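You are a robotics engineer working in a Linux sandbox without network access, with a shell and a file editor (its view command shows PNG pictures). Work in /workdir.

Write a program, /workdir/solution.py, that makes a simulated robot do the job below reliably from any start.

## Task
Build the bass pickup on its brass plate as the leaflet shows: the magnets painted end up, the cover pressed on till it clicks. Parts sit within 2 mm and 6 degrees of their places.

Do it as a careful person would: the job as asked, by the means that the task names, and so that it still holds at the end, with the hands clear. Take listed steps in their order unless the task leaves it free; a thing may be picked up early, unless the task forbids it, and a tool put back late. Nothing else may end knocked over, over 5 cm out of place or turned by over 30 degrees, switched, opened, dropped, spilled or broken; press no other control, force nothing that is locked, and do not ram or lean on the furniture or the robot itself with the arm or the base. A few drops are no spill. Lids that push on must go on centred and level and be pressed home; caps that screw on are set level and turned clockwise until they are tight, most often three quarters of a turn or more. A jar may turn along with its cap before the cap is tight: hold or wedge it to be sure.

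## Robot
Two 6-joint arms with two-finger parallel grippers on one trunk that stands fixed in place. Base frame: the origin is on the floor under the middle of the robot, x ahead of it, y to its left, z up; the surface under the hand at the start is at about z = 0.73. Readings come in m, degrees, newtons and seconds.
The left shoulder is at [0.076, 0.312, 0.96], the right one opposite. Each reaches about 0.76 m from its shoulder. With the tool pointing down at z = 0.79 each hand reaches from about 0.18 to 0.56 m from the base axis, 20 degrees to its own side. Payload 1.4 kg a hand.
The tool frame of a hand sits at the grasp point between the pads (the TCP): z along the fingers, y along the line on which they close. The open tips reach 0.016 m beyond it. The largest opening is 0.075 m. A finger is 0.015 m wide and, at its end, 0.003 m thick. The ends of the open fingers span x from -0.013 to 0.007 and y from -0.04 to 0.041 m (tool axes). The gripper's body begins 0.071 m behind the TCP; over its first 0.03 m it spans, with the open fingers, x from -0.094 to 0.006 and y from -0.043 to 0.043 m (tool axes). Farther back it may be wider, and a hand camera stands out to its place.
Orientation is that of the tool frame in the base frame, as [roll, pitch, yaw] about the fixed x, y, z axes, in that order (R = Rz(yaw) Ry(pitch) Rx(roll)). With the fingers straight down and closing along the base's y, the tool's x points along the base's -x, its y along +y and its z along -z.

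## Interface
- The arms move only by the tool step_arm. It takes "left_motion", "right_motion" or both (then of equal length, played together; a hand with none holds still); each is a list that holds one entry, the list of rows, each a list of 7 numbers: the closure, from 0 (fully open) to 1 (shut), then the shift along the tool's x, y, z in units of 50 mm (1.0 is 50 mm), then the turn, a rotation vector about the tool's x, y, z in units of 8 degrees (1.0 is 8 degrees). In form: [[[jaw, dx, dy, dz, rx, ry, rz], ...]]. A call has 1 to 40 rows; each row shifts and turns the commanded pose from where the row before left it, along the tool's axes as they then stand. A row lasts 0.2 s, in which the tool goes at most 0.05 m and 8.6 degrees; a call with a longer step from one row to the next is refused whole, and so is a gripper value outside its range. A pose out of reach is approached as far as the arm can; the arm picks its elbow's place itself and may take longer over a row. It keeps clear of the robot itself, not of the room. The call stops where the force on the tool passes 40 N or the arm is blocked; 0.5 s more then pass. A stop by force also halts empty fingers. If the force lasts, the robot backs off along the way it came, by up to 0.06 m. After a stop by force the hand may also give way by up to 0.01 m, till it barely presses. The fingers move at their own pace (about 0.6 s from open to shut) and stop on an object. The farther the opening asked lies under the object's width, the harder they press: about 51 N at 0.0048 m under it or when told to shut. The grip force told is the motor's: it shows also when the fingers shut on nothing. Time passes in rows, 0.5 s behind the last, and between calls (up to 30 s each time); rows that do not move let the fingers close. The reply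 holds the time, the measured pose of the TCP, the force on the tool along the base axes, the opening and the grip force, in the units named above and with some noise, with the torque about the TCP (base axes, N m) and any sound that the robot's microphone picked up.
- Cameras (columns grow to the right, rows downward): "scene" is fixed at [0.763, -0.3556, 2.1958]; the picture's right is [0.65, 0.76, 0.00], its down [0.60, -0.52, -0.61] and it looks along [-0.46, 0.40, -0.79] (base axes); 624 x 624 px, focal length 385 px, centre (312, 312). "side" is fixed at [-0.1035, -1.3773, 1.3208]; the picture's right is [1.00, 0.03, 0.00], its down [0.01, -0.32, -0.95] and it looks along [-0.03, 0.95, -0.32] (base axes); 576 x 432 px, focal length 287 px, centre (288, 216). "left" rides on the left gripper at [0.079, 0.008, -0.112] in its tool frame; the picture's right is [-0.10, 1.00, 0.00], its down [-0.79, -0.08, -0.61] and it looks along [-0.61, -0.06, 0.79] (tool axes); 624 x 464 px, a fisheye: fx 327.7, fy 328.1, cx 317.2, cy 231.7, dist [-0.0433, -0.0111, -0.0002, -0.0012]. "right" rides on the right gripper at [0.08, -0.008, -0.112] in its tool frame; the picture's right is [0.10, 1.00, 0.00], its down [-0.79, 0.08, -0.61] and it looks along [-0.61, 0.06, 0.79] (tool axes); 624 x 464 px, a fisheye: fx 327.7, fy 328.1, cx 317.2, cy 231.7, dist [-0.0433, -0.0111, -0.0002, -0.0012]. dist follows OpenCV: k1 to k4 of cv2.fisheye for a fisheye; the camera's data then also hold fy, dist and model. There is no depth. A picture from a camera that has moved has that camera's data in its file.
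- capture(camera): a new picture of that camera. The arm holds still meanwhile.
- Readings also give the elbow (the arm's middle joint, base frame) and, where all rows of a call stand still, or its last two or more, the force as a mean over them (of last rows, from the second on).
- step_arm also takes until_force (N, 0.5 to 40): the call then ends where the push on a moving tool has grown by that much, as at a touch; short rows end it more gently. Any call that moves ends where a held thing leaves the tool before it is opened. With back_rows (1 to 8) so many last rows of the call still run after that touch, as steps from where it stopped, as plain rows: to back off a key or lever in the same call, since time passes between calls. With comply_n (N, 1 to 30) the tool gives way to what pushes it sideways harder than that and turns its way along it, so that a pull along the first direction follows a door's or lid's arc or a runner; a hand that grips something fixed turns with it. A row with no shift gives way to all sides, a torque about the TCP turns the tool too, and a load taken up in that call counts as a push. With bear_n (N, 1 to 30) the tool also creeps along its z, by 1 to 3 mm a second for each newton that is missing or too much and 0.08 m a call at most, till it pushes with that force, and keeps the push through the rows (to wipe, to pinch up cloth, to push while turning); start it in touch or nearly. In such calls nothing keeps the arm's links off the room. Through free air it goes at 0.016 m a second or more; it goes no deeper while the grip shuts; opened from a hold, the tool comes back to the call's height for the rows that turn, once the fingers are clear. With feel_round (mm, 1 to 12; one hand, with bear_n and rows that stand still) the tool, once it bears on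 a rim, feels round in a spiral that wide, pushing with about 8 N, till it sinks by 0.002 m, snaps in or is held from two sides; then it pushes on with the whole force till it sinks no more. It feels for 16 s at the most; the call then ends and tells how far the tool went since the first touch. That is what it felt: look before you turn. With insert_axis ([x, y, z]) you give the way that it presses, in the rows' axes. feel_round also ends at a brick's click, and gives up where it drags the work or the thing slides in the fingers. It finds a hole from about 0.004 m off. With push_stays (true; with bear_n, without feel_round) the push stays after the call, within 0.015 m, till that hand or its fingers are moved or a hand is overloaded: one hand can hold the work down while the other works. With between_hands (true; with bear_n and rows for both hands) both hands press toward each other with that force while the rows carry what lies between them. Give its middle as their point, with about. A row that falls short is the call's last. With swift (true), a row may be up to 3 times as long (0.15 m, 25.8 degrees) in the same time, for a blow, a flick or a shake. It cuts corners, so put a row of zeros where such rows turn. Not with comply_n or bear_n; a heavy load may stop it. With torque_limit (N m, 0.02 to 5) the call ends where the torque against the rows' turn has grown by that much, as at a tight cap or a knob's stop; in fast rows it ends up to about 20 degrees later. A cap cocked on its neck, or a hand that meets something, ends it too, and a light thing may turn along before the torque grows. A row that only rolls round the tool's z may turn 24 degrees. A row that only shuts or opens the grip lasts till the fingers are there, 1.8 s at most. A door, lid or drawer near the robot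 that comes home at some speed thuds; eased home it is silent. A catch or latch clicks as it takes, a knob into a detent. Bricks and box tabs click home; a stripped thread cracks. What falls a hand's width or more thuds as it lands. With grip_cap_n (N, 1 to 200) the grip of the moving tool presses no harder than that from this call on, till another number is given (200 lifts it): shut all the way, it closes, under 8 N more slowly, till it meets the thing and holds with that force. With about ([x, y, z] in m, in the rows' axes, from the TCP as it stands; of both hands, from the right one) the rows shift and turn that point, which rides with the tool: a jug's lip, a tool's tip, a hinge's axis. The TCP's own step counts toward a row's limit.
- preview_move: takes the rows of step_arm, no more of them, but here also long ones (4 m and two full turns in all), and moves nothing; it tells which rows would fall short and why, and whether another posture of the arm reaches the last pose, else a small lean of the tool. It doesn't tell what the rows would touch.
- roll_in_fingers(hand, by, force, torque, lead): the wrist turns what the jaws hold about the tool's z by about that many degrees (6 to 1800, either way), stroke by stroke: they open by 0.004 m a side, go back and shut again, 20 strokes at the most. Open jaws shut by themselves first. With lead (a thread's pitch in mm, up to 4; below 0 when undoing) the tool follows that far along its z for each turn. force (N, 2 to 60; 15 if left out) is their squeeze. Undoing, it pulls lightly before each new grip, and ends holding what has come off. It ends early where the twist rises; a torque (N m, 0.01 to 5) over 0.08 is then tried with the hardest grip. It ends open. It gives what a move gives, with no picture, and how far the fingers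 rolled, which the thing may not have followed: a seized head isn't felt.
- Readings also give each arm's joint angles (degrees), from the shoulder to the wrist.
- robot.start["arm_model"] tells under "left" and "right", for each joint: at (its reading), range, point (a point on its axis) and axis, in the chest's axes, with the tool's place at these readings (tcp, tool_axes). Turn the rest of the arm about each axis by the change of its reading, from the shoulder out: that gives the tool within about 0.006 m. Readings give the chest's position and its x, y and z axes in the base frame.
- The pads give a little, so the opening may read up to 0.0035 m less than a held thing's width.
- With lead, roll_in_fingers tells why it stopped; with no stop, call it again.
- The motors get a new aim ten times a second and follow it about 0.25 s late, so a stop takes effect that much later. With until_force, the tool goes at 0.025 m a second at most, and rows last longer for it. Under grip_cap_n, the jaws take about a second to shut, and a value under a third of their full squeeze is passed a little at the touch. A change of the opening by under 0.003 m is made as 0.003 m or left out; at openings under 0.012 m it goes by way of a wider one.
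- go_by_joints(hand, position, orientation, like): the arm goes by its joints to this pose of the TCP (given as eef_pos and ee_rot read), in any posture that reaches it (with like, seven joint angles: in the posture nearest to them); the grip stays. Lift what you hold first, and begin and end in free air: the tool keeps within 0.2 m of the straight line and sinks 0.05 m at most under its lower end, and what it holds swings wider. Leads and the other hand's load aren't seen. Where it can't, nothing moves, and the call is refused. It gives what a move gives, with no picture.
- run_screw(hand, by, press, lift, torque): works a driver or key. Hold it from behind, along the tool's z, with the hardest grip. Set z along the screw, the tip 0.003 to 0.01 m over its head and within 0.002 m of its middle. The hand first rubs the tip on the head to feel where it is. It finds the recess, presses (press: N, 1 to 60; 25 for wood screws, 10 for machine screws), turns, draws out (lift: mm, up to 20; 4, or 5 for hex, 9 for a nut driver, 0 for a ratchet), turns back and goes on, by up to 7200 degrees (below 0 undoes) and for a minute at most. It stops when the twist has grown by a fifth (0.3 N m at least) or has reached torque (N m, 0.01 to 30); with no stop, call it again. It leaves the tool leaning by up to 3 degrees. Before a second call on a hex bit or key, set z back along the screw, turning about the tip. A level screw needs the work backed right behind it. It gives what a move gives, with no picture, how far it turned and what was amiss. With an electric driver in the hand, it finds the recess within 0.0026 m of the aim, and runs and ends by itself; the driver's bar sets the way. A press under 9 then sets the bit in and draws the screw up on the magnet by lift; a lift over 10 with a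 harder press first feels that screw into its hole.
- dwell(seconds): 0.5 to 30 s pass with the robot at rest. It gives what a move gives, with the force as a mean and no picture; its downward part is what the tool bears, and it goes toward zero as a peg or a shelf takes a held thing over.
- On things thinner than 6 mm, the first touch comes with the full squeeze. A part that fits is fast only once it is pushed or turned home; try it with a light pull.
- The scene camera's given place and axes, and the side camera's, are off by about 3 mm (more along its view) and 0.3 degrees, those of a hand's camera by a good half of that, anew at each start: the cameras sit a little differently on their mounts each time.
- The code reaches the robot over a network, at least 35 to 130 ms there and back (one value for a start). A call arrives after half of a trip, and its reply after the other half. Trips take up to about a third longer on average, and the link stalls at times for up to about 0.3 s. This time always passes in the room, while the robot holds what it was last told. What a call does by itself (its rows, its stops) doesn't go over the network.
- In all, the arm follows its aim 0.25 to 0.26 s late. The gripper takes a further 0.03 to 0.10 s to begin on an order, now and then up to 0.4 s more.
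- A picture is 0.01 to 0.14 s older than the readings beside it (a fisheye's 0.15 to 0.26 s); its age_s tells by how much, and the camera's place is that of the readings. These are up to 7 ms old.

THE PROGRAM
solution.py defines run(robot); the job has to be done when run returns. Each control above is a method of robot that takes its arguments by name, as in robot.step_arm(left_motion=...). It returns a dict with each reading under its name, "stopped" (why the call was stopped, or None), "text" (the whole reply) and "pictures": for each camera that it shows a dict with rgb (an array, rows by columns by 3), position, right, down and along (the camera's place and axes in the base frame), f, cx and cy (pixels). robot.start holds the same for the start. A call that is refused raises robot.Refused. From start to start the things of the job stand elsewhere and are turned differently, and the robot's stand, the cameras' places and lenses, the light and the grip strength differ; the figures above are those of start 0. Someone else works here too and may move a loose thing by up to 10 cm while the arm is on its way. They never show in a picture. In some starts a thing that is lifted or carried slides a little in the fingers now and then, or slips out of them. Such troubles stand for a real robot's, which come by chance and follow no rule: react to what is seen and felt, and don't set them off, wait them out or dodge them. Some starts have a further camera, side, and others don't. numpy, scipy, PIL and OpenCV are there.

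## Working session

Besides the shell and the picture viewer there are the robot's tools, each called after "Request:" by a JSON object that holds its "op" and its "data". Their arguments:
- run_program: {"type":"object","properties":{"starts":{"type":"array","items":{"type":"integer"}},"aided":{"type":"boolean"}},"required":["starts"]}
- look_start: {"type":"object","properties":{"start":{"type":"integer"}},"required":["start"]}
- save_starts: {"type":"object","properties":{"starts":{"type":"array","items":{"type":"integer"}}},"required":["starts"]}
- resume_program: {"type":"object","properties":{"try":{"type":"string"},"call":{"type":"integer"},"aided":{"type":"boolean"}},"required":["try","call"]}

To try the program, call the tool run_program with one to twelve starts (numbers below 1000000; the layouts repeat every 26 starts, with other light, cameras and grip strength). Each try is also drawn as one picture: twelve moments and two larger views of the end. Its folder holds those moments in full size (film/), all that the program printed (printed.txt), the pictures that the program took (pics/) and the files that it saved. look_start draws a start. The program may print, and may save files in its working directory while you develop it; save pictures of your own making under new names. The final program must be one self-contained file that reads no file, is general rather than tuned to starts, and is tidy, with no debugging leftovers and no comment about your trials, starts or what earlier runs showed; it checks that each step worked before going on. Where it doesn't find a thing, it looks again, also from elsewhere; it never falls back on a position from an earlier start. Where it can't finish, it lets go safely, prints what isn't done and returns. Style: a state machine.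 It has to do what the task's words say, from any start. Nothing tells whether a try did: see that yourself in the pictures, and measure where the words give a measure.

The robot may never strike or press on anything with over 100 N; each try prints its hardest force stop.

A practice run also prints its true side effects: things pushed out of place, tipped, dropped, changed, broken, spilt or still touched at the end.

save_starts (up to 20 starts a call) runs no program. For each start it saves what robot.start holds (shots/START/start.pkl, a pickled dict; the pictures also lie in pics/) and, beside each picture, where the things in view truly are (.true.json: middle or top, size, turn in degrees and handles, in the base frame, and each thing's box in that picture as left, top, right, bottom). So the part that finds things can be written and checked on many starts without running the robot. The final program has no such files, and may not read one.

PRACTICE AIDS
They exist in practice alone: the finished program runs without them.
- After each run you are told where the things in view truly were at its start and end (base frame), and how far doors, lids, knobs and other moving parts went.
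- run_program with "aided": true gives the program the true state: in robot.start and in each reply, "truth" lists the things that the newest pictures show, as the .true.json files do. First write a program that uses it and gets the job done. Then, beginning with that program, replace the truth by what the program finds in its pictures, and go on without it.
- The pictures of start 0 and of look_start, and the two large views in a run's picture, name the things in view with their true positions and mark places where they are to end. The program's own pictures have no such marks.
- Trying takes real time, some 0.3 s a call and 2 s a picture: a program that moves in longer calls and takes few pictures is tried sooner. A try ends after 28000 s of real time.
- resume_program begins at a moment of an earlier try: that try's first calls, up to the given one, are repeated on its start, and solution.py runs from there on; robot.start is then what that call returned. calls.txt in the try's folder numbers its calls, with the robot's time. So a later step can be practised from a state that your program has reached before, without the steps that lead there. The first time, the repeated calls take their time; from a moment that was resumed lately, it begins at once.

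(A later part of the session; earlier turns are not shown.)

```bash
cd /workdir; cat src/a_geometry.py src/d_arm.py
```

```text
"""Builds the bass pickup as its leaflet shows.

The steps are: two coils onto the pins of the brass plate, four red magnets into
the inner holes, four blue ones into the outer holes, and the cover pressed on.

The arms' readings are off by degrees and millimetres, so every move that matters
is referred to a picture from the hand's own camera. Edge models of the kit board
and of the parts are fitted to each picture; that gives the true pose of the hand
and of the parts in the board's frame ("world": origin under the middle of the
plate's nest, y along the board toward the magnet rack, z up). Lengths are in
millimetres and angles in degrees unless a name says otherwise.
"""
import itertools

import cv2
import numpy as np
from numpy.linalg import inv, norm
from scipy.spatial.transform import Rotation

# The kit.
BOARD_TOP_IN_BASE = 739.0
TABLE = -9.0
BOARD_HALF = (94.9, 210.0)
PLATE_HALF, PLATE_TOP = (25.05, 54.1), 2.6
PIN_Y, PIN_TOP = 39.0, 8.0
ROW_X, HOLE_YS = 11.25, (-28.5, -9.5, 9.5, 28.5)
RACK_X, RACK_Y, RACK_TOP = (-44.1, 44.1), (67.0, 195.3), 6.2
RACK_SLOTS = [(x, 83.0 + 32.0 * k) for x in (-24.0, 24.0) for k in range(4)]
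MAGNET_RADIUS, PAINT_LENGTH = 4.6, 6.5
SIZES = {"plate": (50.1, 108.2, PLATE_TOP), "coil": (21.0, 86.0, 14.0), "cover": (49.0, 91.2, 16.0),
         "red": (9.5, 9.5, 19.5), "blue": (9.5, 9.5, 17.5)}
MAGNETS = ("red", "blue")
LEAFLET_LEAN = 18.0

# The gripper, in the tool frame. A finger's points are (x, distance behind its pad, z).
FULL_OPENING = 75.0
FINGER_FRONT = np.array([(5.8, 2.85, 16), (5.3, 5.2, 2), (7.9, 8.3, -19), (5.9, 21.7, -45)])
FINGER_BACK = np.array([(-3.5, 0, 16), (-16.9, 0, 3), (-28.4, 0.7, -10), (-50.6, 2.2, -35)])
FINGER_ROOT = np.array([(5, 26, -52), (3, 26, -72), (3, 0, -72), (-84, 0, -62), (-84, 26, -66)])
FINGER_END = np.array([(6.0, 0, 16.0), (-1.0, 0, 16.0)])
PAD_END = np.array([(6.0, 0, 17.0), (-7.5, 0, 17.0)])
PAD_BACK = np.array([PAD_END[1], (-20, 0, 3), *FINGER_BACK[2:]])
HAND_CORNERS = np.array([(x, y * side, z) for side in (1, -1) for x, y, z in (
    (-94, 43, -71), (6, 43, -71), (-94, 48, -112), (62, 30, -96), (102, 30, -122), (-90, 45, -210), (0, 45, -210))])
GRIP_POINT = np.array([0, 0, 14.0])
JOINT_STIFFNESS = np.array([80, 80, 80, 10, 10, 10])  # N m per radian

X, Y, Z = np.eye(3)


class Setback(Exception):
    """A step didn't work."""


def turn(axis, degrees):
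    """The rotation matrix about a unit axis."""
    x, y, z = axis
    k = np.array([[0, -z, y], [z, 0, -x], [-y, x, 0.0]])
    angle = np.radians(degrees)
    return np.eye(3) + np.sin(angle) * k + (1 - np.cos(angle)) * k @ k


def frame(position=(0, 0, 0), rotation=None):
    pose = np.eye(4)
    pose[:3, 3] = position
    if rotation is not None:
        pose[:3, :3] = rotation
    return pose


def flat(x, y, z, yaw=0.0):
    return frame((x, y, z), turn(Z, yaw))


def place(pose, points):
    return np.asarray(points, float) @ pose[:3, :3].T + pose[:3, 3]


def raised(pose, height):
    return frame((0, 0, height)) @ pose


def from_rotvec(degrees):
    angle = norm(degrees)
    return turn(np.asarray(degrees) / angle, angle) if angle > 1e-12 else np.eye(3)


def to_rotvec(rotation):
    return np.degrees(Rotation.from_matrix(rotation).as_rotvec())


def turned_about(pose, point, rotation):
    return frame(point, rotation) @ frame(-np.asarray(point)) @ pose


def difference(a, b):
    """The shift and the turn about its own origin that take pose b to pose a."""
    return np.r_[a[:3, 3] - b[:3, 3], to_rotvec(a[:3, :3] @ b[:3, :3].T)]


def displaced(pose, change):
    return frame(pose[:3, 3] + change[:3], from_rotvec(change[3:]) @ pose[:3, :3])


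def yaw_of(pose):
    return np.degrees(np.arctan2(-pose[0, 1], pose[1, 1]))


def tilt_of(pose):
    return np.degrees(np.arccos(np.clip(pose[2, 2], -1, 1)))


def wrapped(angle, period=360.0):
    return (angle + period / 2) % period - period / 2


def hand_axes(yaw, pitch=0.0, roll=0.0):
    """Fingers down. With yaw 0 the camera is on the robot's side; a positive pitch lowers it."""
    return turn(Z, yaw) @ turn(X, roll) @ turn(Y, -pitch) @ np.diag([-1.0, 1.0, -1.0])


def both_fingers(points, opening):
    """A finger's points in the tool frame, once for each finger."""
    one = np.asarray(points, float) + (0, opening / 2, 0)
    return one, one * (1, -1, 1)


def box_corners(xs, ys, zs):
    return np.array(list(itertools.product(xs, ys, zs)), float)


def rows_between(start, end, pace):
    change = difference(end, start)
    count = int(max(norm(change[:3]) / pace, norm(change[3:]) / min(pace, 7.5))) + 1
    return [displaced(start, change * (i + 1) / count) for i in range(count)]


def gap_to_leaflet(points, foot):
    return foot + (points[:, 2] - TABLE) * np.tan(np.radians(LEAFLET_LEAN)) - points[:, 0]


class Kinematics:
    """The arm's six turning joints, from the model in the start readings."""

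    JOINTS = [0, 1, 3, 4, 5, 6]

    def __init__(self, start, side):
        model = start["arm_model"][side]
        chest = frame(np.array(start["chest position"]) * 1000, np.array(start["chest axes"]).T)
        self.rest = np.array(model["at"])[self.JOINTS]
        self.low, self.high = np.array(model["range"])[self.JOINTS].T
        self.points = place(chest, np.array(model["point"])[self.JOINTS] * 1000)
        axes = np.array(model["axis"])[self.JOINTS] @ chest[:3, :3].T
        self.axes = axes / norm(axes, axis=1)[:, None]
        self.tool = chest @ frame(np.array(model["tcp"]) * 1000, from_rotvec(to_rotvec(np.array(model["tool_axes"]).T)))

    def forward(self, joints):
        """The tool's pose, and how it shifts and turns for a degree of each joint."""
        rotation, shift = np.eye(3), np.zeros(3)
        points, axes = np.empty((6, 3)), np.empty((6, 3))
        for i in range(6):
            points[i], axes[i] = rotation @ self.points[i] + shift, rotation @ self.axes[i]
            rotation = rotation @ turn(self.axes[i], joints[i] - self.rest[i])
            shift = points[i] - rotation @ self.points[i]
        pose = frame(shift, rotation) @ self.tool
        return pose, np.vstack([np.radians(np.cross(axes, pose[:3, 3] - points)).T, axes.T])

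    def solve(self, pose, joints=None):
        """The joints that come nearest to a pose, and by how much they miss it."""
        if joints is None:
            outward, way = pose[:2, 3] - self.points[0, :2], np.sign(self.axes[0, 2])
            bearing = np.degrees(np.arctan2(outward[1], outward[0]))
            roll = np.clip(wrapped(bearing - yaw_of(pose)), -110, 110)
            joints = np.array([way * bearing, 50, 70, 50, 90, way * roll])
        scale = np.array([1, 1, 1, 3.5, 3.5, 3.5])
        for _ in range(20):
            reached, jacobian = self.forward(joints)
            miss, jacobian = difference(pose, reached) * scale, jacobian * scale[:, None]
            if norm(miss) < 0.05:
                break
            step = jacobian.T @ np.linalg.solve(jacobian @ jacobian.T + 0.003 * np.eye(6), miss)
            joints = np.clip(joints + step * min(1, 25 / np.abs(step).max()), self.low, self.high)
        return joints, norm(miss)

    def slack(self, joints):
        """Degrees left to the nearest joint limit; the straight elbow counts as nearer."""
        return min((joints - self.low).min(), (self.high - joints).min(), (joints[2] - 22) / 2)


class ReadingError:
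    """Learns from pictures how far the tool truly is from its reading (a Gaussian process over postures)."""

    def __init__(self, kinematics):
        self.kinematics = kinematics
        self.postures, self.traits, self.errors = [], [], []
        self.covariance = np.zeros((0, 0))
        self.weights = np.zeros(0)

    def traits_of(self, joints):
        pose, jacobian = self.kinematics.forward(joints)
        shifts, turns, zero = jacobian[:3], jacobian[3:], np.zeros((3, 6))
        frames = np.hstack([np.eye(3), pose[:3, :3]])
        return np.block([[1.5 * shifts, 1.0 * shifts, zero, frames * (20, 20, 8, 6, 6, 6), zero],
                         [1.5 * turns, zero, 2.0 * turns, zero, frames * (0.5, 0.5, 4, 1, 1, 1)]])

    def kinship(self, joints, traits):
        gaps = ((np.array(self.postures) - joints) ** 2).sum(1)
        local = np.exp(-gaps / (2 * 60 ** 2)) + 0.05 * np.exp(-gaps / (2 * 12 ** 2))
        return traits @ np.vstack(self.traits).T + np.kron(local, np.diag([9, 9, 9, 0.3, 0.3, 0.3]))

    def learn(self, joints, error, doubt):
        traits = self.traits_of(joints)
        self.postures.append(joints)
        self.traits.append(traits)
        self.errors.append(error)
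        rows = self.kinship(joints, traits)
        rows[:, -6:] += np.diag(np.array([1, 1, 1, 0.3, 0.3, 0.3]) * doubt) ** 2
        self.covariance = np.vstack([np.hstack([self.covariance, rows[:, :-6].T]), rows])
        if len(self.errors) > 70:
            del self.postures[0], self.traits[0], self.errors[0]
            self.covariance = self.covariance[6:, 6:]
        self.weights = np.linalg.solve(self.covariance, np.concatenate(self.errors))

    def at(self, joints):
        return self.kinship(joints, self.traits_of(joints)) @ self.weights if self.errors else np.zeros(6)


class Arm:
    """Moves one hand. reading and aim are poses as the robot reads them; all others are true poses in the world."""

    def __init__(self, robot, side):
        self.robot, self.side = robot, side
        self.outward = 1 if side == "left" else -1
        self.kinematics = Kinematics(robot.start, side)
        self.start_afresh(np.eye(4))
        self.load, self.load_in_hand = None, None
        self.heard_click = False
        self.take_readings(robot.start)
        self.aim = self.reading
        self.closure = 0.0
        self.mount = inv(self.reading) @ self.camera_pose(robot.start["pictures"][side])

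    def start_afresh(self, world):
        """Takes this as the world's pose in the base frame, and forgets what was learnt about the readings."""
        self.world, self.error = world, ReadingError(self.kinematics)
        self.last_miss, self.last_fit = np.zeros(6), (np.zeros(6), 1.0)

    @staticmethod
    def camera_pose(picture):
        axes = np.array([picture["right"], picture["down"], picture["along"]]).T
        return frame(np.array(picture["position"]) * 1000, from_rotvec(to_rotvec(axes)))

    def take_readings(self, reply):
        self.reading = frame(np.array(reply[self.side + "_eef_pos"]) * 1000,
                             Rotation.from_euler("xyz", reply[self.side + "_ee_rot"], degrees=True).as_matrix())
        self.joints = np.array(reply[self.side + "_joint angles"])[Kinematics.JOINTS]
        self.opening = reply[self.side + "_opening"] * 1000
        self.force = np.array(reply[self.side + "_force"])
        self.heard_click |= "click" in reply["text"]

    @property
    def pose(self):
        return inv(self.world) @ displaced(self.reading, self.error.at(self.joints) + self.last_miss)

    def saw_itself_at(self, pose, doubt):
        error = difference(self.world @ pose, self.reading)
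        self.error.learn(self.joints, error, doubt)
        self.last_miss = error - self.error.at(self.joints)

    def reading_for(self, pose):
        """What the robot will read when the tool truly is at this pose."""
        true, joints = self.world @ pose, self.joints
        near = norm(true[:3, 3] - self.reading[:3, 3]) < 60 and norm(difference(true, self.reading)[3:]) < 25
        for _ in range(2):
            joints = self.kinematics.solve(displaced(true, -self.error.at(joints)), joints if near else None)[0]
        return displaced(true, -self.error.at(joints) - self.last_miss * near)

    def slack(self, pose, heights=(0,)):
        """The least slack of the joints at these heights above a pose; 0 where it is out of reach."""
        true = self.world @ pose
        joints, miss = self.kinematics.solve(true)
        reading, least = displaced(true, -self.error.at(joints)), np.inf
        for height in heights:
            if miss < 60:
                joints, miss = self.kinematics.solve(raised(reading, height), joints)
            if miss > 0.5:
                return 0.0
            least = min(least, self.kinematics.slack(joints) + height / 15)
        return least

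    def play(self, aims, **options):
        """Runs through these commanded poses, a row each."""
        for first in range(0, len(aims), 40):
            rows, commanded = [], self.aim
            for aim in aims[first:first + 40]:
                step = inv(commanded) @ aim
                row = np.round(np.r_[step[:3, 3] / 50, to_rotvec(step[:3, :3]) / 8], 3)
                commanded = commanded @ frame(row[:3] * 50, from_rotvec(row[3:] * 8))
                rows.append([float(self.closure)] + row.tolist())
            reply = self.robot.step_arm(**{self.side + "_motion": [rows]}, **options)
            self.take_readings(reply)
            halted = reply["stopped"] or "out of reach" in reply["text"]
            self.aim = self.reading if halted else commanded
            if halted:
                raise Setback(reply["stopped"] or "a pose was out of reach")

    def swing_to(self, aim, leaflet=np.inf):
        """Goes the way that the joints would, without dipping between the two ends or nearing the leaflet."""
        lead = difference(self.aim, self.reading)
        if norm(lead[:3]) > 12 or norm(lead[3:]) > 3.5:
            self.aim = self.reading
        points = np.vstack([HAND_CORNERS, *both_fingers(PAD_END, self.opening)])
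        if self.load:
            points = np.vstack([points, place(self.load_in_hand, self.load.outline)])
        start, end = self.kinematics.solve(self.aim, self.joints)[0], self.kinematics.solve(aim)[0]
        count = int(max(norm(aim[:3, 3] - self.aim[:3, 3]) / 30, np.abs(end - start).max() / 6)) + 2
        shares = np.linspace(0, 1, count + 1)
        poses, lows, gaps = [], [], []
        for joints in start + np.outer(shares, end - start):
            poses.append(self.kinematics.forward(joints)[0])
            true = place(inv(self.world) @ displaced(poses[-1], self.error.at(joints)), points)
            lows.append(true[:, 2].min())
            gaps.append(min(gap_to_leaflet(true, leaflet).min(), 30))
        lifts = lows[0] + shares * (lows[-1] - lows[0]) - lows
        retreats = np.maximum(gaps[0] + shares * (gaps[-1] - gaps[0]) - gaps, 0)
        aims = [self.aim]
        for pose, lift, retreat in zip(poses[1:-1], lifts[1:-1], retreats[1:-1]):
            aims += rows_between(aims[-1], frame((-retreat, 0, lift)) @ pose, 40)
        self.play(aims[1:] + rows_between(aims[-1], aim, 40))

    def go(self, *poses, pace=8.0):
        """Moves through poses by as much as they are away. Friction or a touch may keep the tool short of them."""
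        aims = [self.aim]
        for pose in poses:
            aims += rows_between(aims[-1], displaced(self.aim, difference(self.reading_for(pose), self.reading)), pace)
        self.play(aims[1:])

    def come_down_to(self, pose, pace=6.0):
        """Gets over a pose first, and then down to it."""
        away = self.pose[:3, 3] - pose[:3, 3]
        self.go(raised(pose, np.clip(away[2], 0, norm(away[:2]))), pose, pace=pace)

    def aim_at(self, aim, pace=5.0):
        self.play(rows_between(self.aim, aim, pace))

    def settle(self, pose, across, height, angle, point=GRIP_POINT, tries=4):
        """Nudges the sticky joints until this point of the tool is where the pose has it."""
        pivot = frame(point)
        target = self.reading_for(pose) @ pivot
        for _ in range(tries):
            miss = difference(target, self.reading @ pivot)
            aim = displaced(self.aim @ pivot, 0.7 * miss) @ inv(pivot)
            there = norm(miss[:2]) < across and abs(miss[2]) < height and norm(miss[3:]) < angle
            if there or norm(aim[:3, 3] - self.reading[:3, 3]) > 14:
                return
            self.aim_at(aim, 8)

    def bear_down(self, touch, force):
        """Commands the soft joints so far beyond the aim touch that the tool presses straight down."""
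        joints = self.kinematics.solve(touch, self.joints)[0]
        torques = np.degrees(self.kinematics.forward(joints)[1][:3]).T @ (-Z * force) / 1000
        aim = self.kinematics.forward(joints + np.degrees(torques / JOINT_STIFFNESS))[0]
        self.play(rows_between(self.aim, aim, 8) + [aim] * 2)

    def set_opening(self, opening, **options):
        self.closure = round(1 - opening / FULL_OPENING, 3)
        self.play([self.aim], **options)

    def grips(self, part):
        return -3.5 < self.opening - part.size[0] < 1.5

    def picture(self):
        self.take_readings(self.robot.dwell(seconds=0.5))
        return self.robot.capture(camera=self.side)["pictures"][self.side]

    def calibrate_camera(self):
        """Finds from the fingers' outlines how the camera sits on the hand."""
        view = View(self.picture(), self.mount)
        fit = view.fit(np.eye(4), finger_edges(self.opening), (8, 5, 3, 2, 2), (3, 3, 3, 0.02, 0.02, 0.02))
        if fit.share > 0.6:
            self.mount = inv(fit.pose) @ self.mount
        return fit.share > 0.6
```

```bash
cd /workdir; cat src/g_job.py
```

```text
CARRY_HEIGHT = 32.0
SQUEEZES = {"coil": 30, "cover": 22, "red": 40, "blue": 40}
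PRESS_FORCES = {"coil": (7,), "cover": (12, 20, 27, 34), "red": (3,), "blue": (3,)}
OVERVIEWS = [(430, 110, 940, 15), (400, 40, 960, 25), (440, 200, 950, 10), (380, 150, 980, 30)]
SEARCH_POINTS = [(0, -190), (90, -170), (-90, -170), (90, 0), (90, 150), (-90, 150), (-90, 0), (0, 130), (0, 0),
                 (0, -290), (0, 270), (-170, -200), (-170, 0), (-170, 200), (130, -280), (130, 260)]
PATIENCE = 8


def between_pads(in_hand, hold):
    """The nearest pose of a part in the hand that the flat pads allow."""
    across = in_hand[:3, :3] @ hold[:3, 1]
    squared = displaced(in_hand, np.r_[0, 0, 0, np.degrees(np.cross(across, Y))])
    squared[1, 3] = 0
    return squared


class Job:
    """The state machine. Each state is a method that returns the next state; a Setback leads to recover."""

    def __init__(self, robot):
        self.robot = robot
        self.arms = [Arm(robot, side) for side in ("right", "left")]
        self.bench = Bench()
        self.planner = Planner(self.arms, self.bench)
        self.working = self.move = self.proud = self.trouble = None
        self.board_known = self.inspected = self.clicked = False
        self.setbacks = self.most_seated = 0

    def run(self):
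        state = self.get_ready
        while state:
            state = self.step(state)

    def step(self, state):
        try:
            return state()
        except (Setback, self.robot.Refused, np.linalg.LinAlgError) as trouble:
            self.trouble = trouble
            self.setbacks += 1
            if state == self.finish:
                return self.report
            return self.recover if self.setbacks <= PATIENCE else self.finish

    # Moves that several states share.

    def use(self, arm):
        if self.working not in (None, arm):
            self.park(self.working)
        self.working = arm

    def rise(self, arm, height=CARRY_HEIGHT):
        """Lifts the hand and its load to this height, drawing in where straight up is out of reach."""
        points = hand_points(arm.pose, arm.opening)
        if arm.load:
            points = np.vstack([points, place(arm.pose @ arm.load_in_hand, arm.load.outline)])
        lift = height - points[:, 2].min()
        if lift > 3:
            outward = place(inv(arm.world), arm.kinematics.points[0]) - arm.pose[:3, 3]
            outward = outward * (-1, -1, 0) / norm(outward[:2])
            poses = [frame(lift * (Z + slant * outward)) @ arm.pose for slant in (0, -0.4, 0.4, -1)]
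            arm.go(next((pose for pose in poses if arm.slack(pose) > 1), poses[0]), pace=10)

    def park(self, arm):
        self.rise(arm, 40)
        arm.swing_to(frame((280, arm.outward * 340, 890), hand_axes(0, -10)), self.bench.leaflet)
        self.working = None

    def travel(self, arm, pose):
        self.use(arm)
        self.rise(arm)
        arm.swing_to(arm.reading_for(pose), self.bench.leaflet)

    def look_from(self, arm, pose):
        self.travel(arm, pose)
        arm.set_opening(FULL_OPENING)
        return self.bench.look(arm)

    def look_at_pickup(self, arm):
        """A look that has to show where the hand is."""
        if not (self.bench.look(arm).located or self.bench.look(arm).located):
            self.board_known = False
            raise Setback("the board isn't where it was")
        if arm.load and not arm.grips(arm.load):
            raise Setback(f"the {arm.load.kind} part slipped out")

    def held_at(self, height, lean=0.0, ahead=0.0, aside=(0, 0)):
        """The tool's pose with the load this high above its goal, tipped about its foot and shifted the way it leans."""
        move = self.move
        goal = frame((*aside, height)) @ self.bench.pose_of(move.goal) @ flat(0, 0, 0, move.spin)
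        tool = goal @ inv(move.arm.load_in_hand)
        forward = np.sign(move.lean) * np.cross(tool[:3, 1], Z)
        return frame(ahead * forward) @ turned_about(tool, goal[:3, 3] - move.part.size[2] * Z, turn(tool[:3, 1], lean))

    def line_up(self, height, within, **stance):
        """Brings the load's foot to hang a little above this height, judged by the camera."""
        arm = self.move.arm
        arm.come_down_to(self.held_at(height + 4, **stance))
        for gap in (3, 2.5, 2):
            self.look_at_pickup(arm)
            pivot = frame(place(arm.load_in_hand, (0, 0, -arm.load.size[2])))
            miss = difference(self.held_at(height + gap, **stance) @ pivot, arm.pose @ pivot)
            if norm(miss[:2]) < within and abs(miss[2]) < 1.8 and norm(miss[3:]) < 1.2 * within:
                return
            arm.settle(self.held_at(height + gap, **stance), 0.7 * within, 1.2, 0.8 * within, pivot[:3, 3])

    # The states.

    def get_ready(self):
        for arm in self.arms:
            arm.swing_to(frame((280, arm.outward * 340, 890), hand_axes(0, -10)))
        for arm in self.arms:
            if not arm.calibrate_camera():
                arm.swing_to(frame((380, arm.outward * 240, 900), hand_axes(0, 0)))
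                arm.calibrate_camera()
        return self.find_kit

    def find_kit(self):
        """Finds the board with each hand's camera, and whatever else shows from there."""
        world = None
        for arm in self.arms:
            self.use(arm)
            for x, y, z, pitch in OVERVIEWS:
                arm.swing_to(frame((x, arm.outward * y, z), hand_axes(0, pitch)), self.bench.leaflet)
                view = View(arm.picture(), arm.reading @ arm.mount)
                view.hide_gripper(arm.reading, arm.opening)
                fit = find_board(view)
                if fit:
                    break
            else:
                raise Setback("the kit's board doesn't show")
            world = flat(*fit.pose[:2, 3], BOARD_TOP_IN_BASE, yaw_of(fit.pose)) if world is None else world
            view.pose = inv(fit.pose) @ view.pose
            arm.start_afresh(world)
            arm.saw_itself_at(view.pose @ inv(arm.mount), 1.0)
            self.bench.search(view)
            self.bench.leaflet = min(self.bench.leaflet, leaflet_foot(view, self.bench.mask(view)) or np.inf)
        self.board_known = True
        return self.choose

    def survey(self):
        """Looks for missing parts, first where one was last seen."""
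        last = self.bench.last_loss
        points = SEARCH_POINTS if last is None else [last] + sorted(SEARCH_POINTS, key=lambda p: norm(p - last))
        for x, y in points:
            arm, pose = self.planner.viewpoint(np.array([x, y, 10.0]))
            if arm:
                view = self.look_from(arm, pose)
                if view.located:
                    self.bench.search(view)
            if not self.bench.missing():
                return self.choose
        self.setbacks += 2
        raise Setback("not found: " + ", ".join(self.bench.missing()))

    def choose(self):
        """Picks the next step of the leaflet."""
        if not self.board_known:
            return self.find_kit
        if self.bench.missing():
            return self.survey
        if self.proud:
            return self.press
        free = [seat for seat in SEATS if not self.bench.taker_of(seat)]
        if len(SEATS) - len(free) > self.most_seated:
            self.most_seated, self.setbacks, self.planner.failures = len(SEATS) - len(free), 0, []
        if not free:
            return self.finish
        if free[0].kind == "cover" and not self.inspected:
            return self.inspect
        self.move = self.planner.plan_for(free[0])
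        if not self.move:
            for part in [part for part in self.bench.parts if part.kind == free[0].kind and not part.seat]:
                self.bench.forget(part)
            raise Setback(f"no way to take the {free[0].kind} part")
        return self.approach

    def approach(self):
        """Comes down over the part, and plans anew if it doesn't lie as expected."""
        move = self.move
        arm, part, planned = move.arm, move.part, move.part.pose
        self.travel(arm, raised(part.pose @ move.pick, HOVER))
        arm.set_opening(move.opening)
        for last in (False, True):
            view = self.bench.look(arm)
            if part.kind in MAGNETS and view.located:
                self.bench.confirm_magnet(view, part, (1.5, 1.5, 0.01))
            change = difference(part.pose, planned)
            if part not in self.bench.parts or norm(change[:3]) > 6 or norm(change[3:]) > 6:
                self.setbacks += 0.5
                self.bench.search(view)
                return self.choose if self.setbacks <= PATIENCE else self.finish
            if not last:
                arm.come_down_to(raised(part.pose @ move.pick, depth_of(move.hold) + 8), pace=8)
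        return self.grasp

    def grasp(self):
        move = self.move
        arm, part, depth = move.arm, move.part, depth_of(move.hold)
        leeway = min(0.3 * depth, 1.8)
        arm.settle(raised(part.pose @ move.pick, depth + 3), 1.2, 2.5, 1.0, tries=3)
        arm.go(part.pose @ move.pick, pace=4)
        for _ in range(4):
            arm.settle(part.pose @ move.pick, 0.8, 0.5 * leeway, 0.8)
            self.bench.look(arm)
            miss = difference(arm.pose @ frame(GRIP_POINT), part.pose @ move.pick @ frame(GRIP_POINT))
            if part not in self.bench.parts or norm(miss[:3]) > 7:
                raise Setback(f"the {part.kind} part isn't between the fingers")
            if norm(miss[:2]) < 1.6 and abs(miss[2]) < 0.7 * leeway:
                break
        arm.set_opening(0, grip_cap_n=SQUEEZES[part.kind])
        view = self.bench.look(arm)
        in_hand = between_pads(inv(arm.pose) @ part.pose, move.hold)
        if part not in self.bench.parts or not arm.grips(part) or abs(depth_of(inv(in_hand)) - depth) > 1.2 * leeway:
            arm.set_opening(move.opening)
            raise Setback(f"the grip on the {part.kind} part is amiss")
        arm.load, arm.load_in_hand = part, in_hand
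        self.bench.follow_load(arm, view)
        arm.go(raised(arm.pose, 12), pace=3)
        return self.carry

    def carry(self):
        move = self.move
        self.rise(move.arm)
        self.bench.look(move.arm)
        if not move.arm.grips(move.part):
            raise Setback(f"the {move.part.kind} part slipped out")
        self.travel(move.arm, self.held_at(CARRY_HEIGHT))
        self.look_at_pickup(move.arm)
        if not isinstance(move.goal, Seat):
            return self.set_down
        return self.insert_magnet if move.part.kind in MAGNETS else self.lower_into_place

    def set_down(self):
        self.line_up(2, 1.5)
        self.move.arm.go(self.held_at(-2.5), pace=2)
        return self.release

    def lower_into_place(self):
        """Lowers a coil onto its pins or the cover over the coils. Where it catches, it is drawn toward its place."""
        move = self.move
        arm, part = move.arm, move.part
        entry = PIN_TOP - PLATE_TOP if part.kind == "coil" else SIZES["coil"][2]
        if self.planner.beside_a_coil(part, move.goal):
            self.line_up(SIZES["coil"][2], 0.7, aside=(0.08 * move.goal.on_plate[0, 3], 0))
        for _ in range(4):
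            self.line_up(entry, 0.55)
            clear, end = arm.aim, self.planner.drop(move, inv(arm.load_in_hand))
            arm.go(self.held_at(end - 2.5), pace=2)
            for drag in (4, 8, 0):
                self.look_at_pickup(arm)
                beside, above = self.bench.offset(part, move.goal)
                if beside < 1.3 and above < 4.6:
                    return self.release
                if beside > 3.5 or not drag:
                    break
                miss = difference(self.held_at(above), arm.pose)[:2]
                pull = frame((*(miss + drag * miss / norm(miss)), -1))
                arm.go(pull @ arm.pose, raised(self.held_at(above), -3), pace=1.5)
            arm.aim_at(raised(clear, 2))
        raise Setback(f"the {part.kind} doesn't go into place")

    def insert_magnet(self):
        """Dips the tipped magnet's edge into the hole, draws it to the hole's far side, rights it and lowers it."""
        move = self.move
        arm, part, entry, lean = move.arm, move.part, SIZES["coil"][2], move.lean
        for start in (-2.5, -4.0, -1.0, -2.5):
            self.line_up(entry + 1, 1.0, lean=lean, ahead=start)
            clear, end = arm.aim, self.planner.drop(move, inv(arm.load_in_hand))
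            arm.go(self.held_at(entry - 4, lean, start), self.held_at(entry - 4, lean, 9), self.held_at(entry - 4.5, 0, 7),
                   self.held_at(end - 1), pace=2.5)
            self.look_at_pickup(arm)
            beside, above = self.bench.offset(part, move.goal)
            if beside < 2.5 and entry - 3.5 < above < entry - 0.5:
                arm.go(self.held_at(end - 2), pace=2)
                self.look_at_pickup(arm)
                beside, above = self.bench.offset(part, move.goal)
            if beside < 2.5 and above < entry - 3.5:
                return self.release
            arm.go(raised(arm.pose, 16), pace=4)
            arm.aim_at(raised(clear, 3))
        raise Setback(f"a {part.kind} magnet doesn't go into its hole")

    def release(self):
        move = self.move
        arm, part = move.arm, move.part
        arm.set_opening(move.release)
        arm.load = None
        part.pose, part.seen_from = self.bench.pose_of(move.goal).copy(), np.inf
        arm.go(raised(arm.pose, 22), pace=5)
        view = self.bench.look(arm)
        if part.kind in MAGNETS:
            self.bench.confirm_magnet(view, part, (1, 1, 0.01))
        if isinstance(move.goal, Seat):
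            self.judge(part, move.goal)
        return self.choose

    def judge(self, part, seat):
        """Takes a part as seated, or as needing a press, if it was seen to be at its seat."""
        if part not in self.bench.parts:
            raise Setback(f"the {part.kind} part doesn't show at its place")
        beside, above = self.bench.offset(part, seat)
        if beside > 2.0 or above > 7.0:
            raise Setback(f"the {part.kind} part is off its place")
        if above > 1.4 or part.kind == "cover" and not self.clicked:
            self.proud = (part, seat)
        else:
            part.seat = seat
            part.level(self.bench.pose_of(seat)[2, 3])

    def inspect(self):
        """Checks from the side that every magnet is down in its hole, before the cover hides them."""
        arm, pose = self.planner.viewpoint(np.array([0, 0, 18.0]), 60, (20, 10, 30, 0))
        if arm:
            view = self.look_from(arm, pose)
            for magnet in [part for part in self.bench.parts if part.kind in MAGNETS and view.located]:
                seat, magnet.seat = magnet.seat, None
                self.bench.confirm_magnet(view, magnet, (0.3, 0.3, 2))
                self.judge(magnet, seat)
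                if self.proud:
                    return self.choose
        self.inspected = True
        return self.choose

    def press(self):
        """Presses a part home with the shut fingertips, and the cover till it clicks."""
        (part, seat), self.proud = self.proud, None
        arm, grip = self.planner.press(part)
        if not arm:
            raise Setback(f"no way to press the {part.kind} part")
        self.travel(arm, raised(part.pose @ grip, 30))
        arm.set_opening(0, grip_cap_n=10)
        self.look_at_pickup(arm)
        arm.come_down_to(raised(part.pose @ grip, 8))
        self.look_at_pickup(arm)
        arm.settle(raised(part.pose @ grip, 5), 0.8, 1.5, 1)
        clear, arm.heard_click = arm.aim, False
        arm.go(raised(part.pose @ grip, -1), pace=2)
        touch = arm.aim
        for force in PRESS_FORCES[part.kind]:
            arm.bear_down(touch, force)
            self.bench.look(arm)
            if arm.heard_click:
                self.clicked = part.kind == "cover"
                break
        arm.aim_at(touch, pace=8)
        arm.aim_at(raised(clear, 25))
        arm.set_opening(60)
        view = self.bench.look(arm)
        if part.kind in MAGNETS:
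            part.level(self.bench.pose_of(seat)[2, 3])
            self.bench.confirm_magnet(view, part, (1, 1, 0.01))
        self.judge(part, seat)
        if self.proud:
            raise Setback(f"the {part.kind} part isn't home")
        return self.choose

    def recover(self):
        """Gets clear after a setback. A part that is still in the hand goes on to its goal or to a free spot."""
        arm, move = self.working, self.move
        if move and move not in self.planner.failures:
            self.planner.failures.append(move)
        if not (arm and self.board_known):
            return self.choose
        if arm.load and not arm.grips(arm.load):
            self.bench.forget(arm.load)
            self.bench.last_loss, arm.load = arm.pose[:2, 3], None
        self.rise(arm)
        if not arm.load:
            return self.choose
        self.bench.look(arm)
        move.hold = inv(arm.load_in_hand)
        goals = [*self.planner.free_spots(move.part), move.goal]
        for move.goal in goals[::-1] if self.setbacks < 2 else goals:
            if self.planner.plan_placing(move) < np.inf:
                return self.carry
        return self.finish

    def finish(self):
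        """Puts down what is still held, and takes the hands away."""
        arm = self.working
        if arm and arm.load:
            outline = place(arm.pose @ arm.load_in_hand, arm.load.outline)
            arm.go(raised(arm.pose, -self.bench.gap_to(outline, but=arm.load)), pace=3)
            arm.set_opening(arm.load.size[0] + 8)
            arm.load = None
        if arm:
            self.park(arm)
        return self.report

    def report(self):
        undone = [seat.kind for seat in SEATS if not self.bench.taker_of(seat)]
        print(f"Not in place: {', '.join(undone)} ({self.trouble})." if undone else "The pickup is built.")


def run(robot):
    Job(robot).run()
```

```bash
cd /workdir; cat src/e_bench.py src/f_plan.py
```

```text
class Part:
    """A coil, magnet, cover or the plate. seat is the place in the pickup that it has taken."""

    def __init__(self, kind, pose):
        self.kind, self.pose = kind, pose
        self.size = np.array(SIZES[kind])
        self.seat = None
        self.seen_from = np.inf
        heights = (0, -self.size[2])
        if kind in MAGNETS:
            self.outline = np.vstack([circle(0, 0, z, self.size[0] / 2, ANY, 8)[:, :3] for z in heights])
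        else:
            self.outline = box_corners(*centred(self.size[:2] / 2), heights)

    @property
    def middle(self):
        return place(self.pose, (0, 0, -self.size[2] / 2))

    def gap_to(self, points):
        local = place(inv(self.pose), points) + (0, 0, self.size[2] / 2)
        if self.kind in MAGNETS:
            local = np.c_[norm(local[:, :2], axis=1), np.zeros(len(local)), local[:, 2]]
        return gap_to_box(local, self.size / 2)

    def level(self, height):
        self.pose = flat(*self.pose[:2, 3], height, yaw_of(self.pose))


def gap_to_box(points, half):
    beyond = np.abs(points) - half
    return norm(np.maximum(beyond, 0), axis=1) + np.minimum(beyond.max(1), 0)


class Seat:
    """A place in the pickup, given on the plate."""

    def __init__(self, kind, x, y):
        self.kind = kind
        self.on_plate = frame((x, y, SIZES[kind][2]))


SEATS = ([Seat("coil", x, 0) for x in (ROW_X, -ROW_X)]
         + [Seat(colour, x, y * side) for colour, y in (("red", HOLE_YS[2]), ("blue", HOLE_YS[3]))
            for x in (ROW_X, -ROW_X) for side in (-1, 1)]
         + [Seat("cover", 0, 0)])
WANTED = {kind: sum(seat.kind == kind for seat in SEATS) for kind in ("coil", "cover", *MAGNETS)}
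FIXTURES = [((0, 0, TABLE - 50), (2000, 2000, 50)), ((0, 0, TABLE / 2), (*BOARD_HALF, -TABLE / 2)),
            ((0, np.mean(RACK_Y), 0), (RACK_X[1], np.ptp(RACK_Y) / 2, RACK_TOP)), ((0, 0, 0), (33.4, 62.5, 1.9))]
NEARBY = sorted(itertools.product(range(-35, 36, 7), range(-35, 36, 7), [0]), key=norm)[:81]
CLOSE_VIEW = 230.0


class Bench:
    """What is known of the things on the bench, kept up to date from the hand cameras."""

    def __init__(self):
        self.plate = Part("plate", frame((0, 0, PLATE_TOP)))
        self.parts = []
        self.leaflet = np.inf
        self.last_loss = None

    def count(self, kind):
        return sum(part.kind == kind for part in self.parts)

    def missing(self):
        return [kind for kind, number in WANTED.items() if self.count(kind) < number]

    def forget(self, part):
        self.parts.remove(part)
        self.last_loss = part.pose[:2, 3]

    def taker_of(self, seat):
        return next((part for part in self.parts if part.seat is seat), None)

    def pose_of(self, goal):
        """The pose of a seat or of a free spot; a magnet's seat goes by the coil that takes it."""
        if not isinstance(goal, Seat):
            return goal
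        pose = self.plate.pose @ goal.on_plate
        coils = [part for part in self.parts if part.kind == "coil" and part.seat]
        if goal.kind in MAGNETS and len(coils) == 2:
            holes = np.vstack([place(coil.pose, [(0, y, 0) for y in HOLE_YS]) for coil in coils])
            pose[:2, 3] = holes[norm(holes - pose[:3, 3], axis=1).argmin(), :2]
        return pose

    def offset(self, part, goal):
        """How far beside and how far above its goal a part is, at its worst corner."""
        corners = np.zeros((1, 3)) if part.kind in MAGNETS else part.outline[part.outline[:, 2] == 0]
        actual = place(inv(self.pose_of(goal)) @ part.pose, corners)
        beside = min(norm(actual[:, :2] - way * corners[:, :2], axis=1).max() for way in (1, -1))
        return beside, actual[:, 2].max()

    def gap_to(self, points, but=None):
        """How near these points come to anything."""
        gaps = [gap_to_leaflet(points, self.leaflet).min() - 10]
        gaps += [gap_to_box(points - middle, half).min() for middle, half in FIXTURES]
        gaps += [part.gap_to(points).min() for part in (self.plate, *self.parts) if part is not but]
        return min(gaps)

    def mask(self, view, target=None):
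        """Hides the gripper and the parts; with a target, only the parts that may be in front of it."""
        mask, eye = view.blind.copy(), view.pose[:3, 3]
        for part in self.parts:
            if target is None or part is not target and (
                    norm(part.middle - eye) < norm(target.middle - eye) or part.pose[2, 3] > target.pose[2, 3] + 1):
                view.cover_up(mask, place(part.pose, part.outline), 2)
        return mask

    def look(self, arm):
        """Takes a picture and brings the hand's pose and the parts' poses up to date."""
        view = View(arm.picture(), arm.pose @ arm.mount)
        view.hide_gripper(arm.pose, arm.opening)
        view.located = self.locate(arm, view)
        if arm.load:
            view.shows_load = self.follow_load(arm, view)
        for part in (*self.parts, self.plate):
            if part is self.plate or part.seat:
                self.follow_seated(view, part)
            elif part is not arm.load:
                self.follow_loose(view, part)
        return view

    def locate(self, arm, view):
        """Finds from the board's edges where the camera is, trying nearby places if the expected one doesn't fit."""
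        guess, best, most = view.pose, None, 0
        joints, share = arm.last_fit
        enough = min(share - 0.06, 0.92) if np.abs(arm.joints - joints).max() < 15 else 0.92
        for shift in NEARBY:
            fit = self.fit_board(arm, view, frame(shift) @ guess, (8, 5, 3) if best else (4, 3), (5, 5, 5, 1, 1, 1))
            merit = (fit.met + 8) / (fit.shown + 16) - norm(fit.pose[:3, 3] - guess[:3, 3]) / 600
            if merit > most:
                best, most = fit, merit
            if best.met > 0.95 * best.shown + 2 or not any(shift) and (best.share > enough or best.shown < 25):
                break
        best = self.fit_board(arm, view, best.pose, (3, 2), (2, 2, 2, 1, 1, 1))
        located = best.met >= 25 and best.share > (0.72 if best.met > 90 else 0.83)
        view.pose = best.pose if located else guess
        if located:
            arm.saw_itself_at(view.pose @ inv(arm.mount), 0.4 + 60 / best.met)
            arm.last_fit = (arm.joints, best.share)
        return located

    def fit_board(self, arm, view, camera, reaches, spread):
        """A fit whose pose is the camera's, starting from this one."""
        view.pose, tool = camera, camera @ inv(arm.mount)
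        if arm.load:
            arm.load.pose = tool @ arm.load_in_hand
        fit = view.fit(np.eye(4), BOARD_EDGES, reaches, spread, self.mask(view), frame(tool[:3, 3]))
        fit.pose = inv(fit.pose) @ camera
        return fit

    @staticmethod
    def share_in_view(view, part, mask):
        return view.is_clear(mask, view.pixels(place(part.pose, PART_EDGES[part.kind][:, :3]))).mean()

    def follow_seated(self, view, part):
        """Refits the plate, or a part on it, within the play that it has."""
        if part.kind in MAGNETS:
            part.pose[:2, 3] = self.pose_of(part.seat)[:2, 3]
        elif view.located and norm(part.middle - view.pose[:3, 3]) < CLOSE_VIEW:
            mask, height = self.mask(view, part), part.pose[2, 3]
            if self.share_in_view(view, part, mask) > 0.3:
                fit = view.fit(part.pose, PART_EDGES[part.kind], (4, 3, 2), (1, 1, 0.05, 0.05, 0.05, 1), mask)
                if fit.share > 0.75:
                    part.pose = fit.pose
                    part.level(height)

    def follow_loose(self, view, part):
        """Refits a coil or cover that lies in view, and forgets one that is no longer there."""
        distance = norm(part.middle - view.pose[:3, 3])
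        close = distance < CLOSE_VIEW
        if part.kind in MAGNETS or not (close or view.located and distance < part.seen_from):
            return
        edges, mask = PART_EDGES[part.kind], self.mask(view, part)
        in_view = self.share_in_view(view, part, mask)
        if in_view < (0.3 if close else 0.8):
            return
        spread = np.array((3, 3, 2, 3, 3, 3) if close else (3, 3, 0.2, 1, 1, 3))
        fit = view.fit(part.pose, edges, (4, 3, 2), spread, mask)
        if fit.share < 0.85 and close and in_view > 0.5:
            fit = max(fit, view.fit(part.pose, edges, (14, 10, 6, 4, 3, 2), spread, mask),
                      fit_roughly_known(view, part.kind, part.pose, mask), key=lambda fit: fit.met)
        if fit.share > (0.7 if close and in_view > 0.5 else 0.8):
            part.pose, part.seen_from = fit.pose, distance
        elif close and in_view > 0.7:
            self.forget(part)

    def follow_load(self, arm, view):
        """Refits the part in the hand, where it may have slid, and tells whether it shows there."""
        part, edges, mask = arm.load, PART_EDGES[arm.load.kind], view.blind
        guess, spread = arm.pose @ arm.load_in_hand, np.array((1.5, 0.3, 2, 1, 3, 1))
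        if part.kind in MAGNETS:
            across_pads = place(arm.load_in_hand, edges[:, :3])[:, 1] - arm.load_in_hand[1, 3]
            edges, mask, spread = edges[np.abs(across_pads) < 3.2], 0 * mask, np.array((0.3, 0.1, 2, 0.01, 0.01, 0.01))
        pivot = arm.pose @ frame(GRIP_POINT)
        fit = view.fit(guess, edges, (4, 3, 2), spread, mask, pivot)
        if fit.share < 0.85:
            wide = view.fit(guess, edges, (14, 10, 6, 4, 3, 2), 2 * spread, mask, pivot)
            fit = wide if wide.met > 1.1 * fit.met else fit
        part.pose = fit.pose if fit.share > 0.55 else guess
        arm.load_in_hand = inv(arm.pose) @ part.pose
        return fit.share > 0.55

    @staticmethod
    def paint_at(view, pose, mask):
        """The paint on a magnet's top face at this pose: "red", "blue", None or "hidden"."""
        pixels = view.pixels(place(pose, np.vstack([circle(0, 0, -1, radius, ANY, 8)[:, :3] for radius in (1.5, 3)])))
        if view.is_clear(mask, pixels).mean() < 0.9:
            return "hidden"
        return next((colour for colour, has in painted(view.colours(pixels[None])).items() if has.mean() > 0.5), None)

    def confirm_magnet(self, view, magnet, spread):
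        """Refits a standing magnet, or forgets it if its painted end isn't there."""
        paint = self.paint_at(view, magnet.pose, view.blind)
        fit = view.fit(magnet.pose, PART_EDGES[magnet.kind], (6, 4, 3, 2), (*spread, 0.01, 0.01, 0.01))
        if fit.share > 0.7 and fit.met > 12 and self.paint_at(view, fit.pose, view.blind) in (magnet.kind, "hidden"):
            magnet.pose = fit.pose
        elif paint not in (magnet.kind, "hidden"):
            self.forget(magnet)

    def search(self, view):
        """Adds the parts that are missing from the list and show in this view."""
        for kind in ("cover", "coil"):
            if self.count(kind) == WANTED[kind]:
                continue
            mask = self.mask(view)
            view.cover_up(mask, box_corners(RACK_X, RACK_Y, (0, RACK_TOP)), 1)
            for guess in likely_places(view, kind, mask):
                fit = fit_roughly_known(view, kind, guess, mask)
                sure = fit.share > {"cover": 0.72, "coil": 0.85}[kind] and fit.shown > 0.8 * len(PART_EDGES[kind])
                apart = all(part.gap_to(fit.pose[None, :3, 3])[0] > 3 for part in self.parts)
                if sure and apart and self.count(kind) < WANTED[kind]:
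                    self.parts.append(Part(kind, fit.pose))
        for (x, y), colour in itertools.product(RACK_SLOTS, MAGNETS):
            pose = frame((x, y, SIZES[colour][2]))
            if self.count(colour) < WANTED[colour] and self.paint_at(view, pose, self.mask(view)) == colour:
                self.parts.append(Part(colour, pose))


def finger_points():
    """Points all over a finger, close together near its end."""
    points = []
    for z in (17, 14, 11, 7, 3, -3, -10, -19, -27, -35):
        front, thickness = (np.interp(-z, -FINGER_FRONT[:, 2], FINGER_FRONT[:, i]) for i in (0, 1))
        back = np.interp(-z, -PAD_BACK[:, 2], PAD_BACK[:, 0])
        points += itertools.product(np.linspace(back, front, int(min((front - back) / 4, 7)) + 2), (0, thickness), [z])
    return np.array(points)


FINGER_POINTS = finger_points()
HOVER = 45.0
DEEP_GRIP, SHALLOW_GRIP = 9.0, 3.0
MAGNET_LEAN = 13.0
PITCHES = (-24, -16, -8, 0, 10, 20, 28, 36, 42)
FREE_SPOTS = [(0, -130), (-45, -130), (45, -130), (0, -160), (-62, 0), (62, 0), (-68, 130), (68, 130)]


def hand_points(tool, opening):
    return place(tool, np.vstack([*both_fingers(FINGER_POINTS, opening), HAND_CORNERS]))


def grip_at(yaw, pitch, depth, offset=0.0):
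    """The tool's pose on a part's top face, with the fingers' lowest points this far below it."""
    axes = hand_axes(yaw, pitch)
    position = -axes @ (PAD_END.mean(0) + 0.08 * pitch * X)
    position[2] = -depth - (PAD_END @ axes.T)[:, 2].min()
    return frame(position + (0, offset, 0), axes)


def depth_of(grip):
    return -place(grip, PAD_END)[:, 2].min()


class Move:
    """How a part gets from where it lies to its goal, which is a seat or a free spot.

    The hand, opened to the width opening, takes the part at pick and then holds it at hold (both in
    the part's frame). At the goal the part is turned by spin, a magnet is tipped by lean to find
    its hole, and the hand opens to the width release.
    """

    def __init__(self, arm, part, goal, pitch, hold):
        self.arm, self.part, self.goal, self.pitch, self.hold = arm, part, goal, pitch, hold
        self.pick = self.opening = self.spin = self.lean = self.release = None


class Planner:
    """Chooses hands and postures that are in reach, clear of other things and give the camera a good view."""

    def __init__(self, arms, bench):
        self.arms, self.bench = arms, bench
        self.failures = []

    @staticmethod
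    def strain(arm, tool, heights=(0, HOVER)):
        slack = arm.slack(tool, heights)
        return np.inf if slack < 2 else 100 / slack

    def room(self, tool, part, extras):
        """The widest opening, by one of these extras, with which the hand stays clear, and a cost for being near things."""
        for extra in extras:
            gap = self.bench.gap_to(hand_points(tool, part.size[0] + extra), but=part)
            if gap > 1.0:
                return part.size[0] + extra, 8 / gap + 30 / extra
        return None, np.inf

    def viewpoint(self, point, distance=100, pitches=(-20, 0, 20)):
        """A hand and a pose from which its camera looks down on a point."""
        options = [(np.inf, -1, None, None)]
        for arm, pitch, yaw in itertools.product(self.arms, pitches, range(-120, 121, 30)):
            axes = hand_axes(yaw, pitch)
            tool = frame(point - axes @ (0, 0, distance), axes)
            if self.bench.gap_to(hand_points(tool, FULL_OPENING)) > 0.3 * distance:
                options.append((abs(pitch - pitches[0]) + self.strain(arm, tool, (0,)), len(options), arm, tool))
        return min(options)[2:]

    def press(self, part):
        """A hand, and a pose in the part's frame, with its shut fingertips on the middle of the top face."""
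        options = [(np.inf, -1, None, None)]
        for arm, pitch, yaw in itertools.product(self.arms, (-16, -8, 0, 10, 20, 28, 36), range(-180, 180, 15)):
            grip = grip_at(yaw, pitch, 0)
            cost = abs(pitch) / 2 + self.dislike(arm, pitch)
            gap = self.bench.gap_to(hand_points(part.pose @ grip, 0), but=part)
            if gap > 1 and cost < min(options)[0]:
                options.append((cost + 15 / gap + self.strain(arm, part.pose @ grip), len(options), arm, grip))
        return min(options)[2:]

    def dislike(self, arm, pitch):
        """A cost for postures like those that have just failed."""
        return sum(6 / (1 + abs(pitch - move.pitch) / 5) for move in self.failures if move.arm is arm)

    def beside_a_coil(self, part, goal):
        return part.kind == "coil" and isinstance(goal, Seat) and any(other.seat for other in self.bench.parts)

    def drop(self, move, hold):
        """How far above its goal a part that is held so has to be let go, because the fingers land on a coil."""
        if self.beside_a_coil(move.part, move.goal):
            return depth_of(hold)
        if move.part.kind in MAGNETS and isinstance(move.goal, Seat):
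            return depth_of(hold) + 1.5 + SIZES["coil"][2] - move.part.size[2]
        return 0.0

    def plan_pick(self, move, offset):
        """Chooses how the hand comes to the part, and gives the cost."""
        part, depth, least = move.part, depth_of(move.hold), np.inf
        if part.kind in MAGNETS:
            turns, rolls = range(-180, 180, 20), (0,)
        else:
            turns, rolls = (-90, 90), (0, -6, 6, -12, 12, -18, 18)
        for roll, yaw in itertools.product(rolls, turns):
            hold = grip_at(yaw, move.pitch, depth, offset * np.sign(yaw))
            pick = turned_about(hold, (0, 0, -depth / 2), turn(Y, roll))
            cost = abs(roll) + (self.strain(move.arm, part.pose @ pick) if abs(roll) < least else np.inf)
            if cost < least:
                opening, crowding = self.room(part.pose @ pick, part, (14, 9, 6, 4))
                if cost + crowding < least:
                    least, move.pick, move.opening, move.hold = cost + crowding, pick, opening, hold
        return least

    def plan_placing(self, move):
        """Chooses how the held part is brought to its goal, and gives the cost."""
        arm, part, pose, least = move.arm, move.part, self.bench.pose_of(move.goal), np.inf
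        drop = self.drop(move, move.hold)
        for spin in range(-180, 180, 20 if part.kind in MAGNETS else 180):
            tool = raised(pose @ flat(0, 0, 0, spin) @ move.hold, drop)
            cost, lean = self.strain(arm, tool) + abs(spin) / 60 * (part.kind in MAGNETS), 0
            if cost < least and part.kind in MAGNETS and isinstance(move.goal, Seat):
                foot = pose[:3, 3] + Z * (SIZES["coil"][2] - part.size[2])
                entering = raised(tool, SIZES["coil"][2] - drop)
                strain, lean = min((self.strain(arm, turned_about(entering, foot, turn(tool[:3, 1], lean)), (0, 15))
                                    + (lean > 0), lean) for lean in (-MAGNET_LEAN, MAGNET_LEAN))
                cost += strain / 2
            if cost < least:
                release, crowding = self.room(raised(tool, 1.3 * self.beside_a_coil(part, move.goal)), part, (6, 4))
                if cost + crowding < least:
                    least, move.spin, move.lean, move.release = cost + crowding, spin, lean, release
        return least

    def plan(self, part, goal):
        """The best move of a part to its goal and its cost, or None."""
        depth = SHALLOW_GRIP if self.beside_a_coil(part, goal) else DEEP_GRIP
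        offsets = (0,) if part.kind in MAGNETS else (0, -8, 8, -16, 16)
        grips = [((pitch + 24) * 0.35 + abs(offset) + self.dislike(arm, pitch), arm, pitch, offset)
                 for arm, pitch, offset in itertools.product(self.arms, PITCHES, offsets)]
        least, best = np.inf, None
        for awkwardness, arm, pitch, offset in sorted(grips, key=lambda grip: grip[0]):
            if awkwardness + 20 > least:
                break
            move = Move(arm, part, goal, pitch, grip_at(90, pitch, depth, offset))
            cost = awkwardness + self.plan_placing(move)
            if cost + 6 < least:
                cost += self.plan_pick(move, offset)
                if cost < least and self.plan_placing(move) < np.inf:
                    least, best = cost, move
        return least, best

    def free_spots(self, part):
        """Poses on the board where a part has room to be put down and taken again."""
        for (x, y), yaw in itertools.product(FREE_SPOTS, (0,) if part.kind in MAGNETS else (0, 45, -45, 90)):
            pose = flat(x, y, part.size[2], yaw)
            ground = box_corners(*[np.linspace(-half, half, 12) for half in part.size[:2] / 2], [7 - part.size[2]])
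            points = place(pose, ground)
            if (np.abs(points[:, :2]) < BOARD_HALF).all() and self.bench.gap_to(points, but=part) > 6.9:
                yield pose

    def plan_for(self, seat):
        """A move that fills a seat, or else one that brings a part for it within better reach."""
        parts = [part for part in self.bench.parts if part.kind == seat.kind and not part.seat]
        for part in parts:
            move = self.plan(part, seat)[1]
            if move:
                return move
        for part in parts:
            for spot in self.free_spots(part):
                move = self.plan(part, spot)[1]
                if move and self.plan(Part(part.kind, spot), seat)[1]:
                    return move
        return None
```

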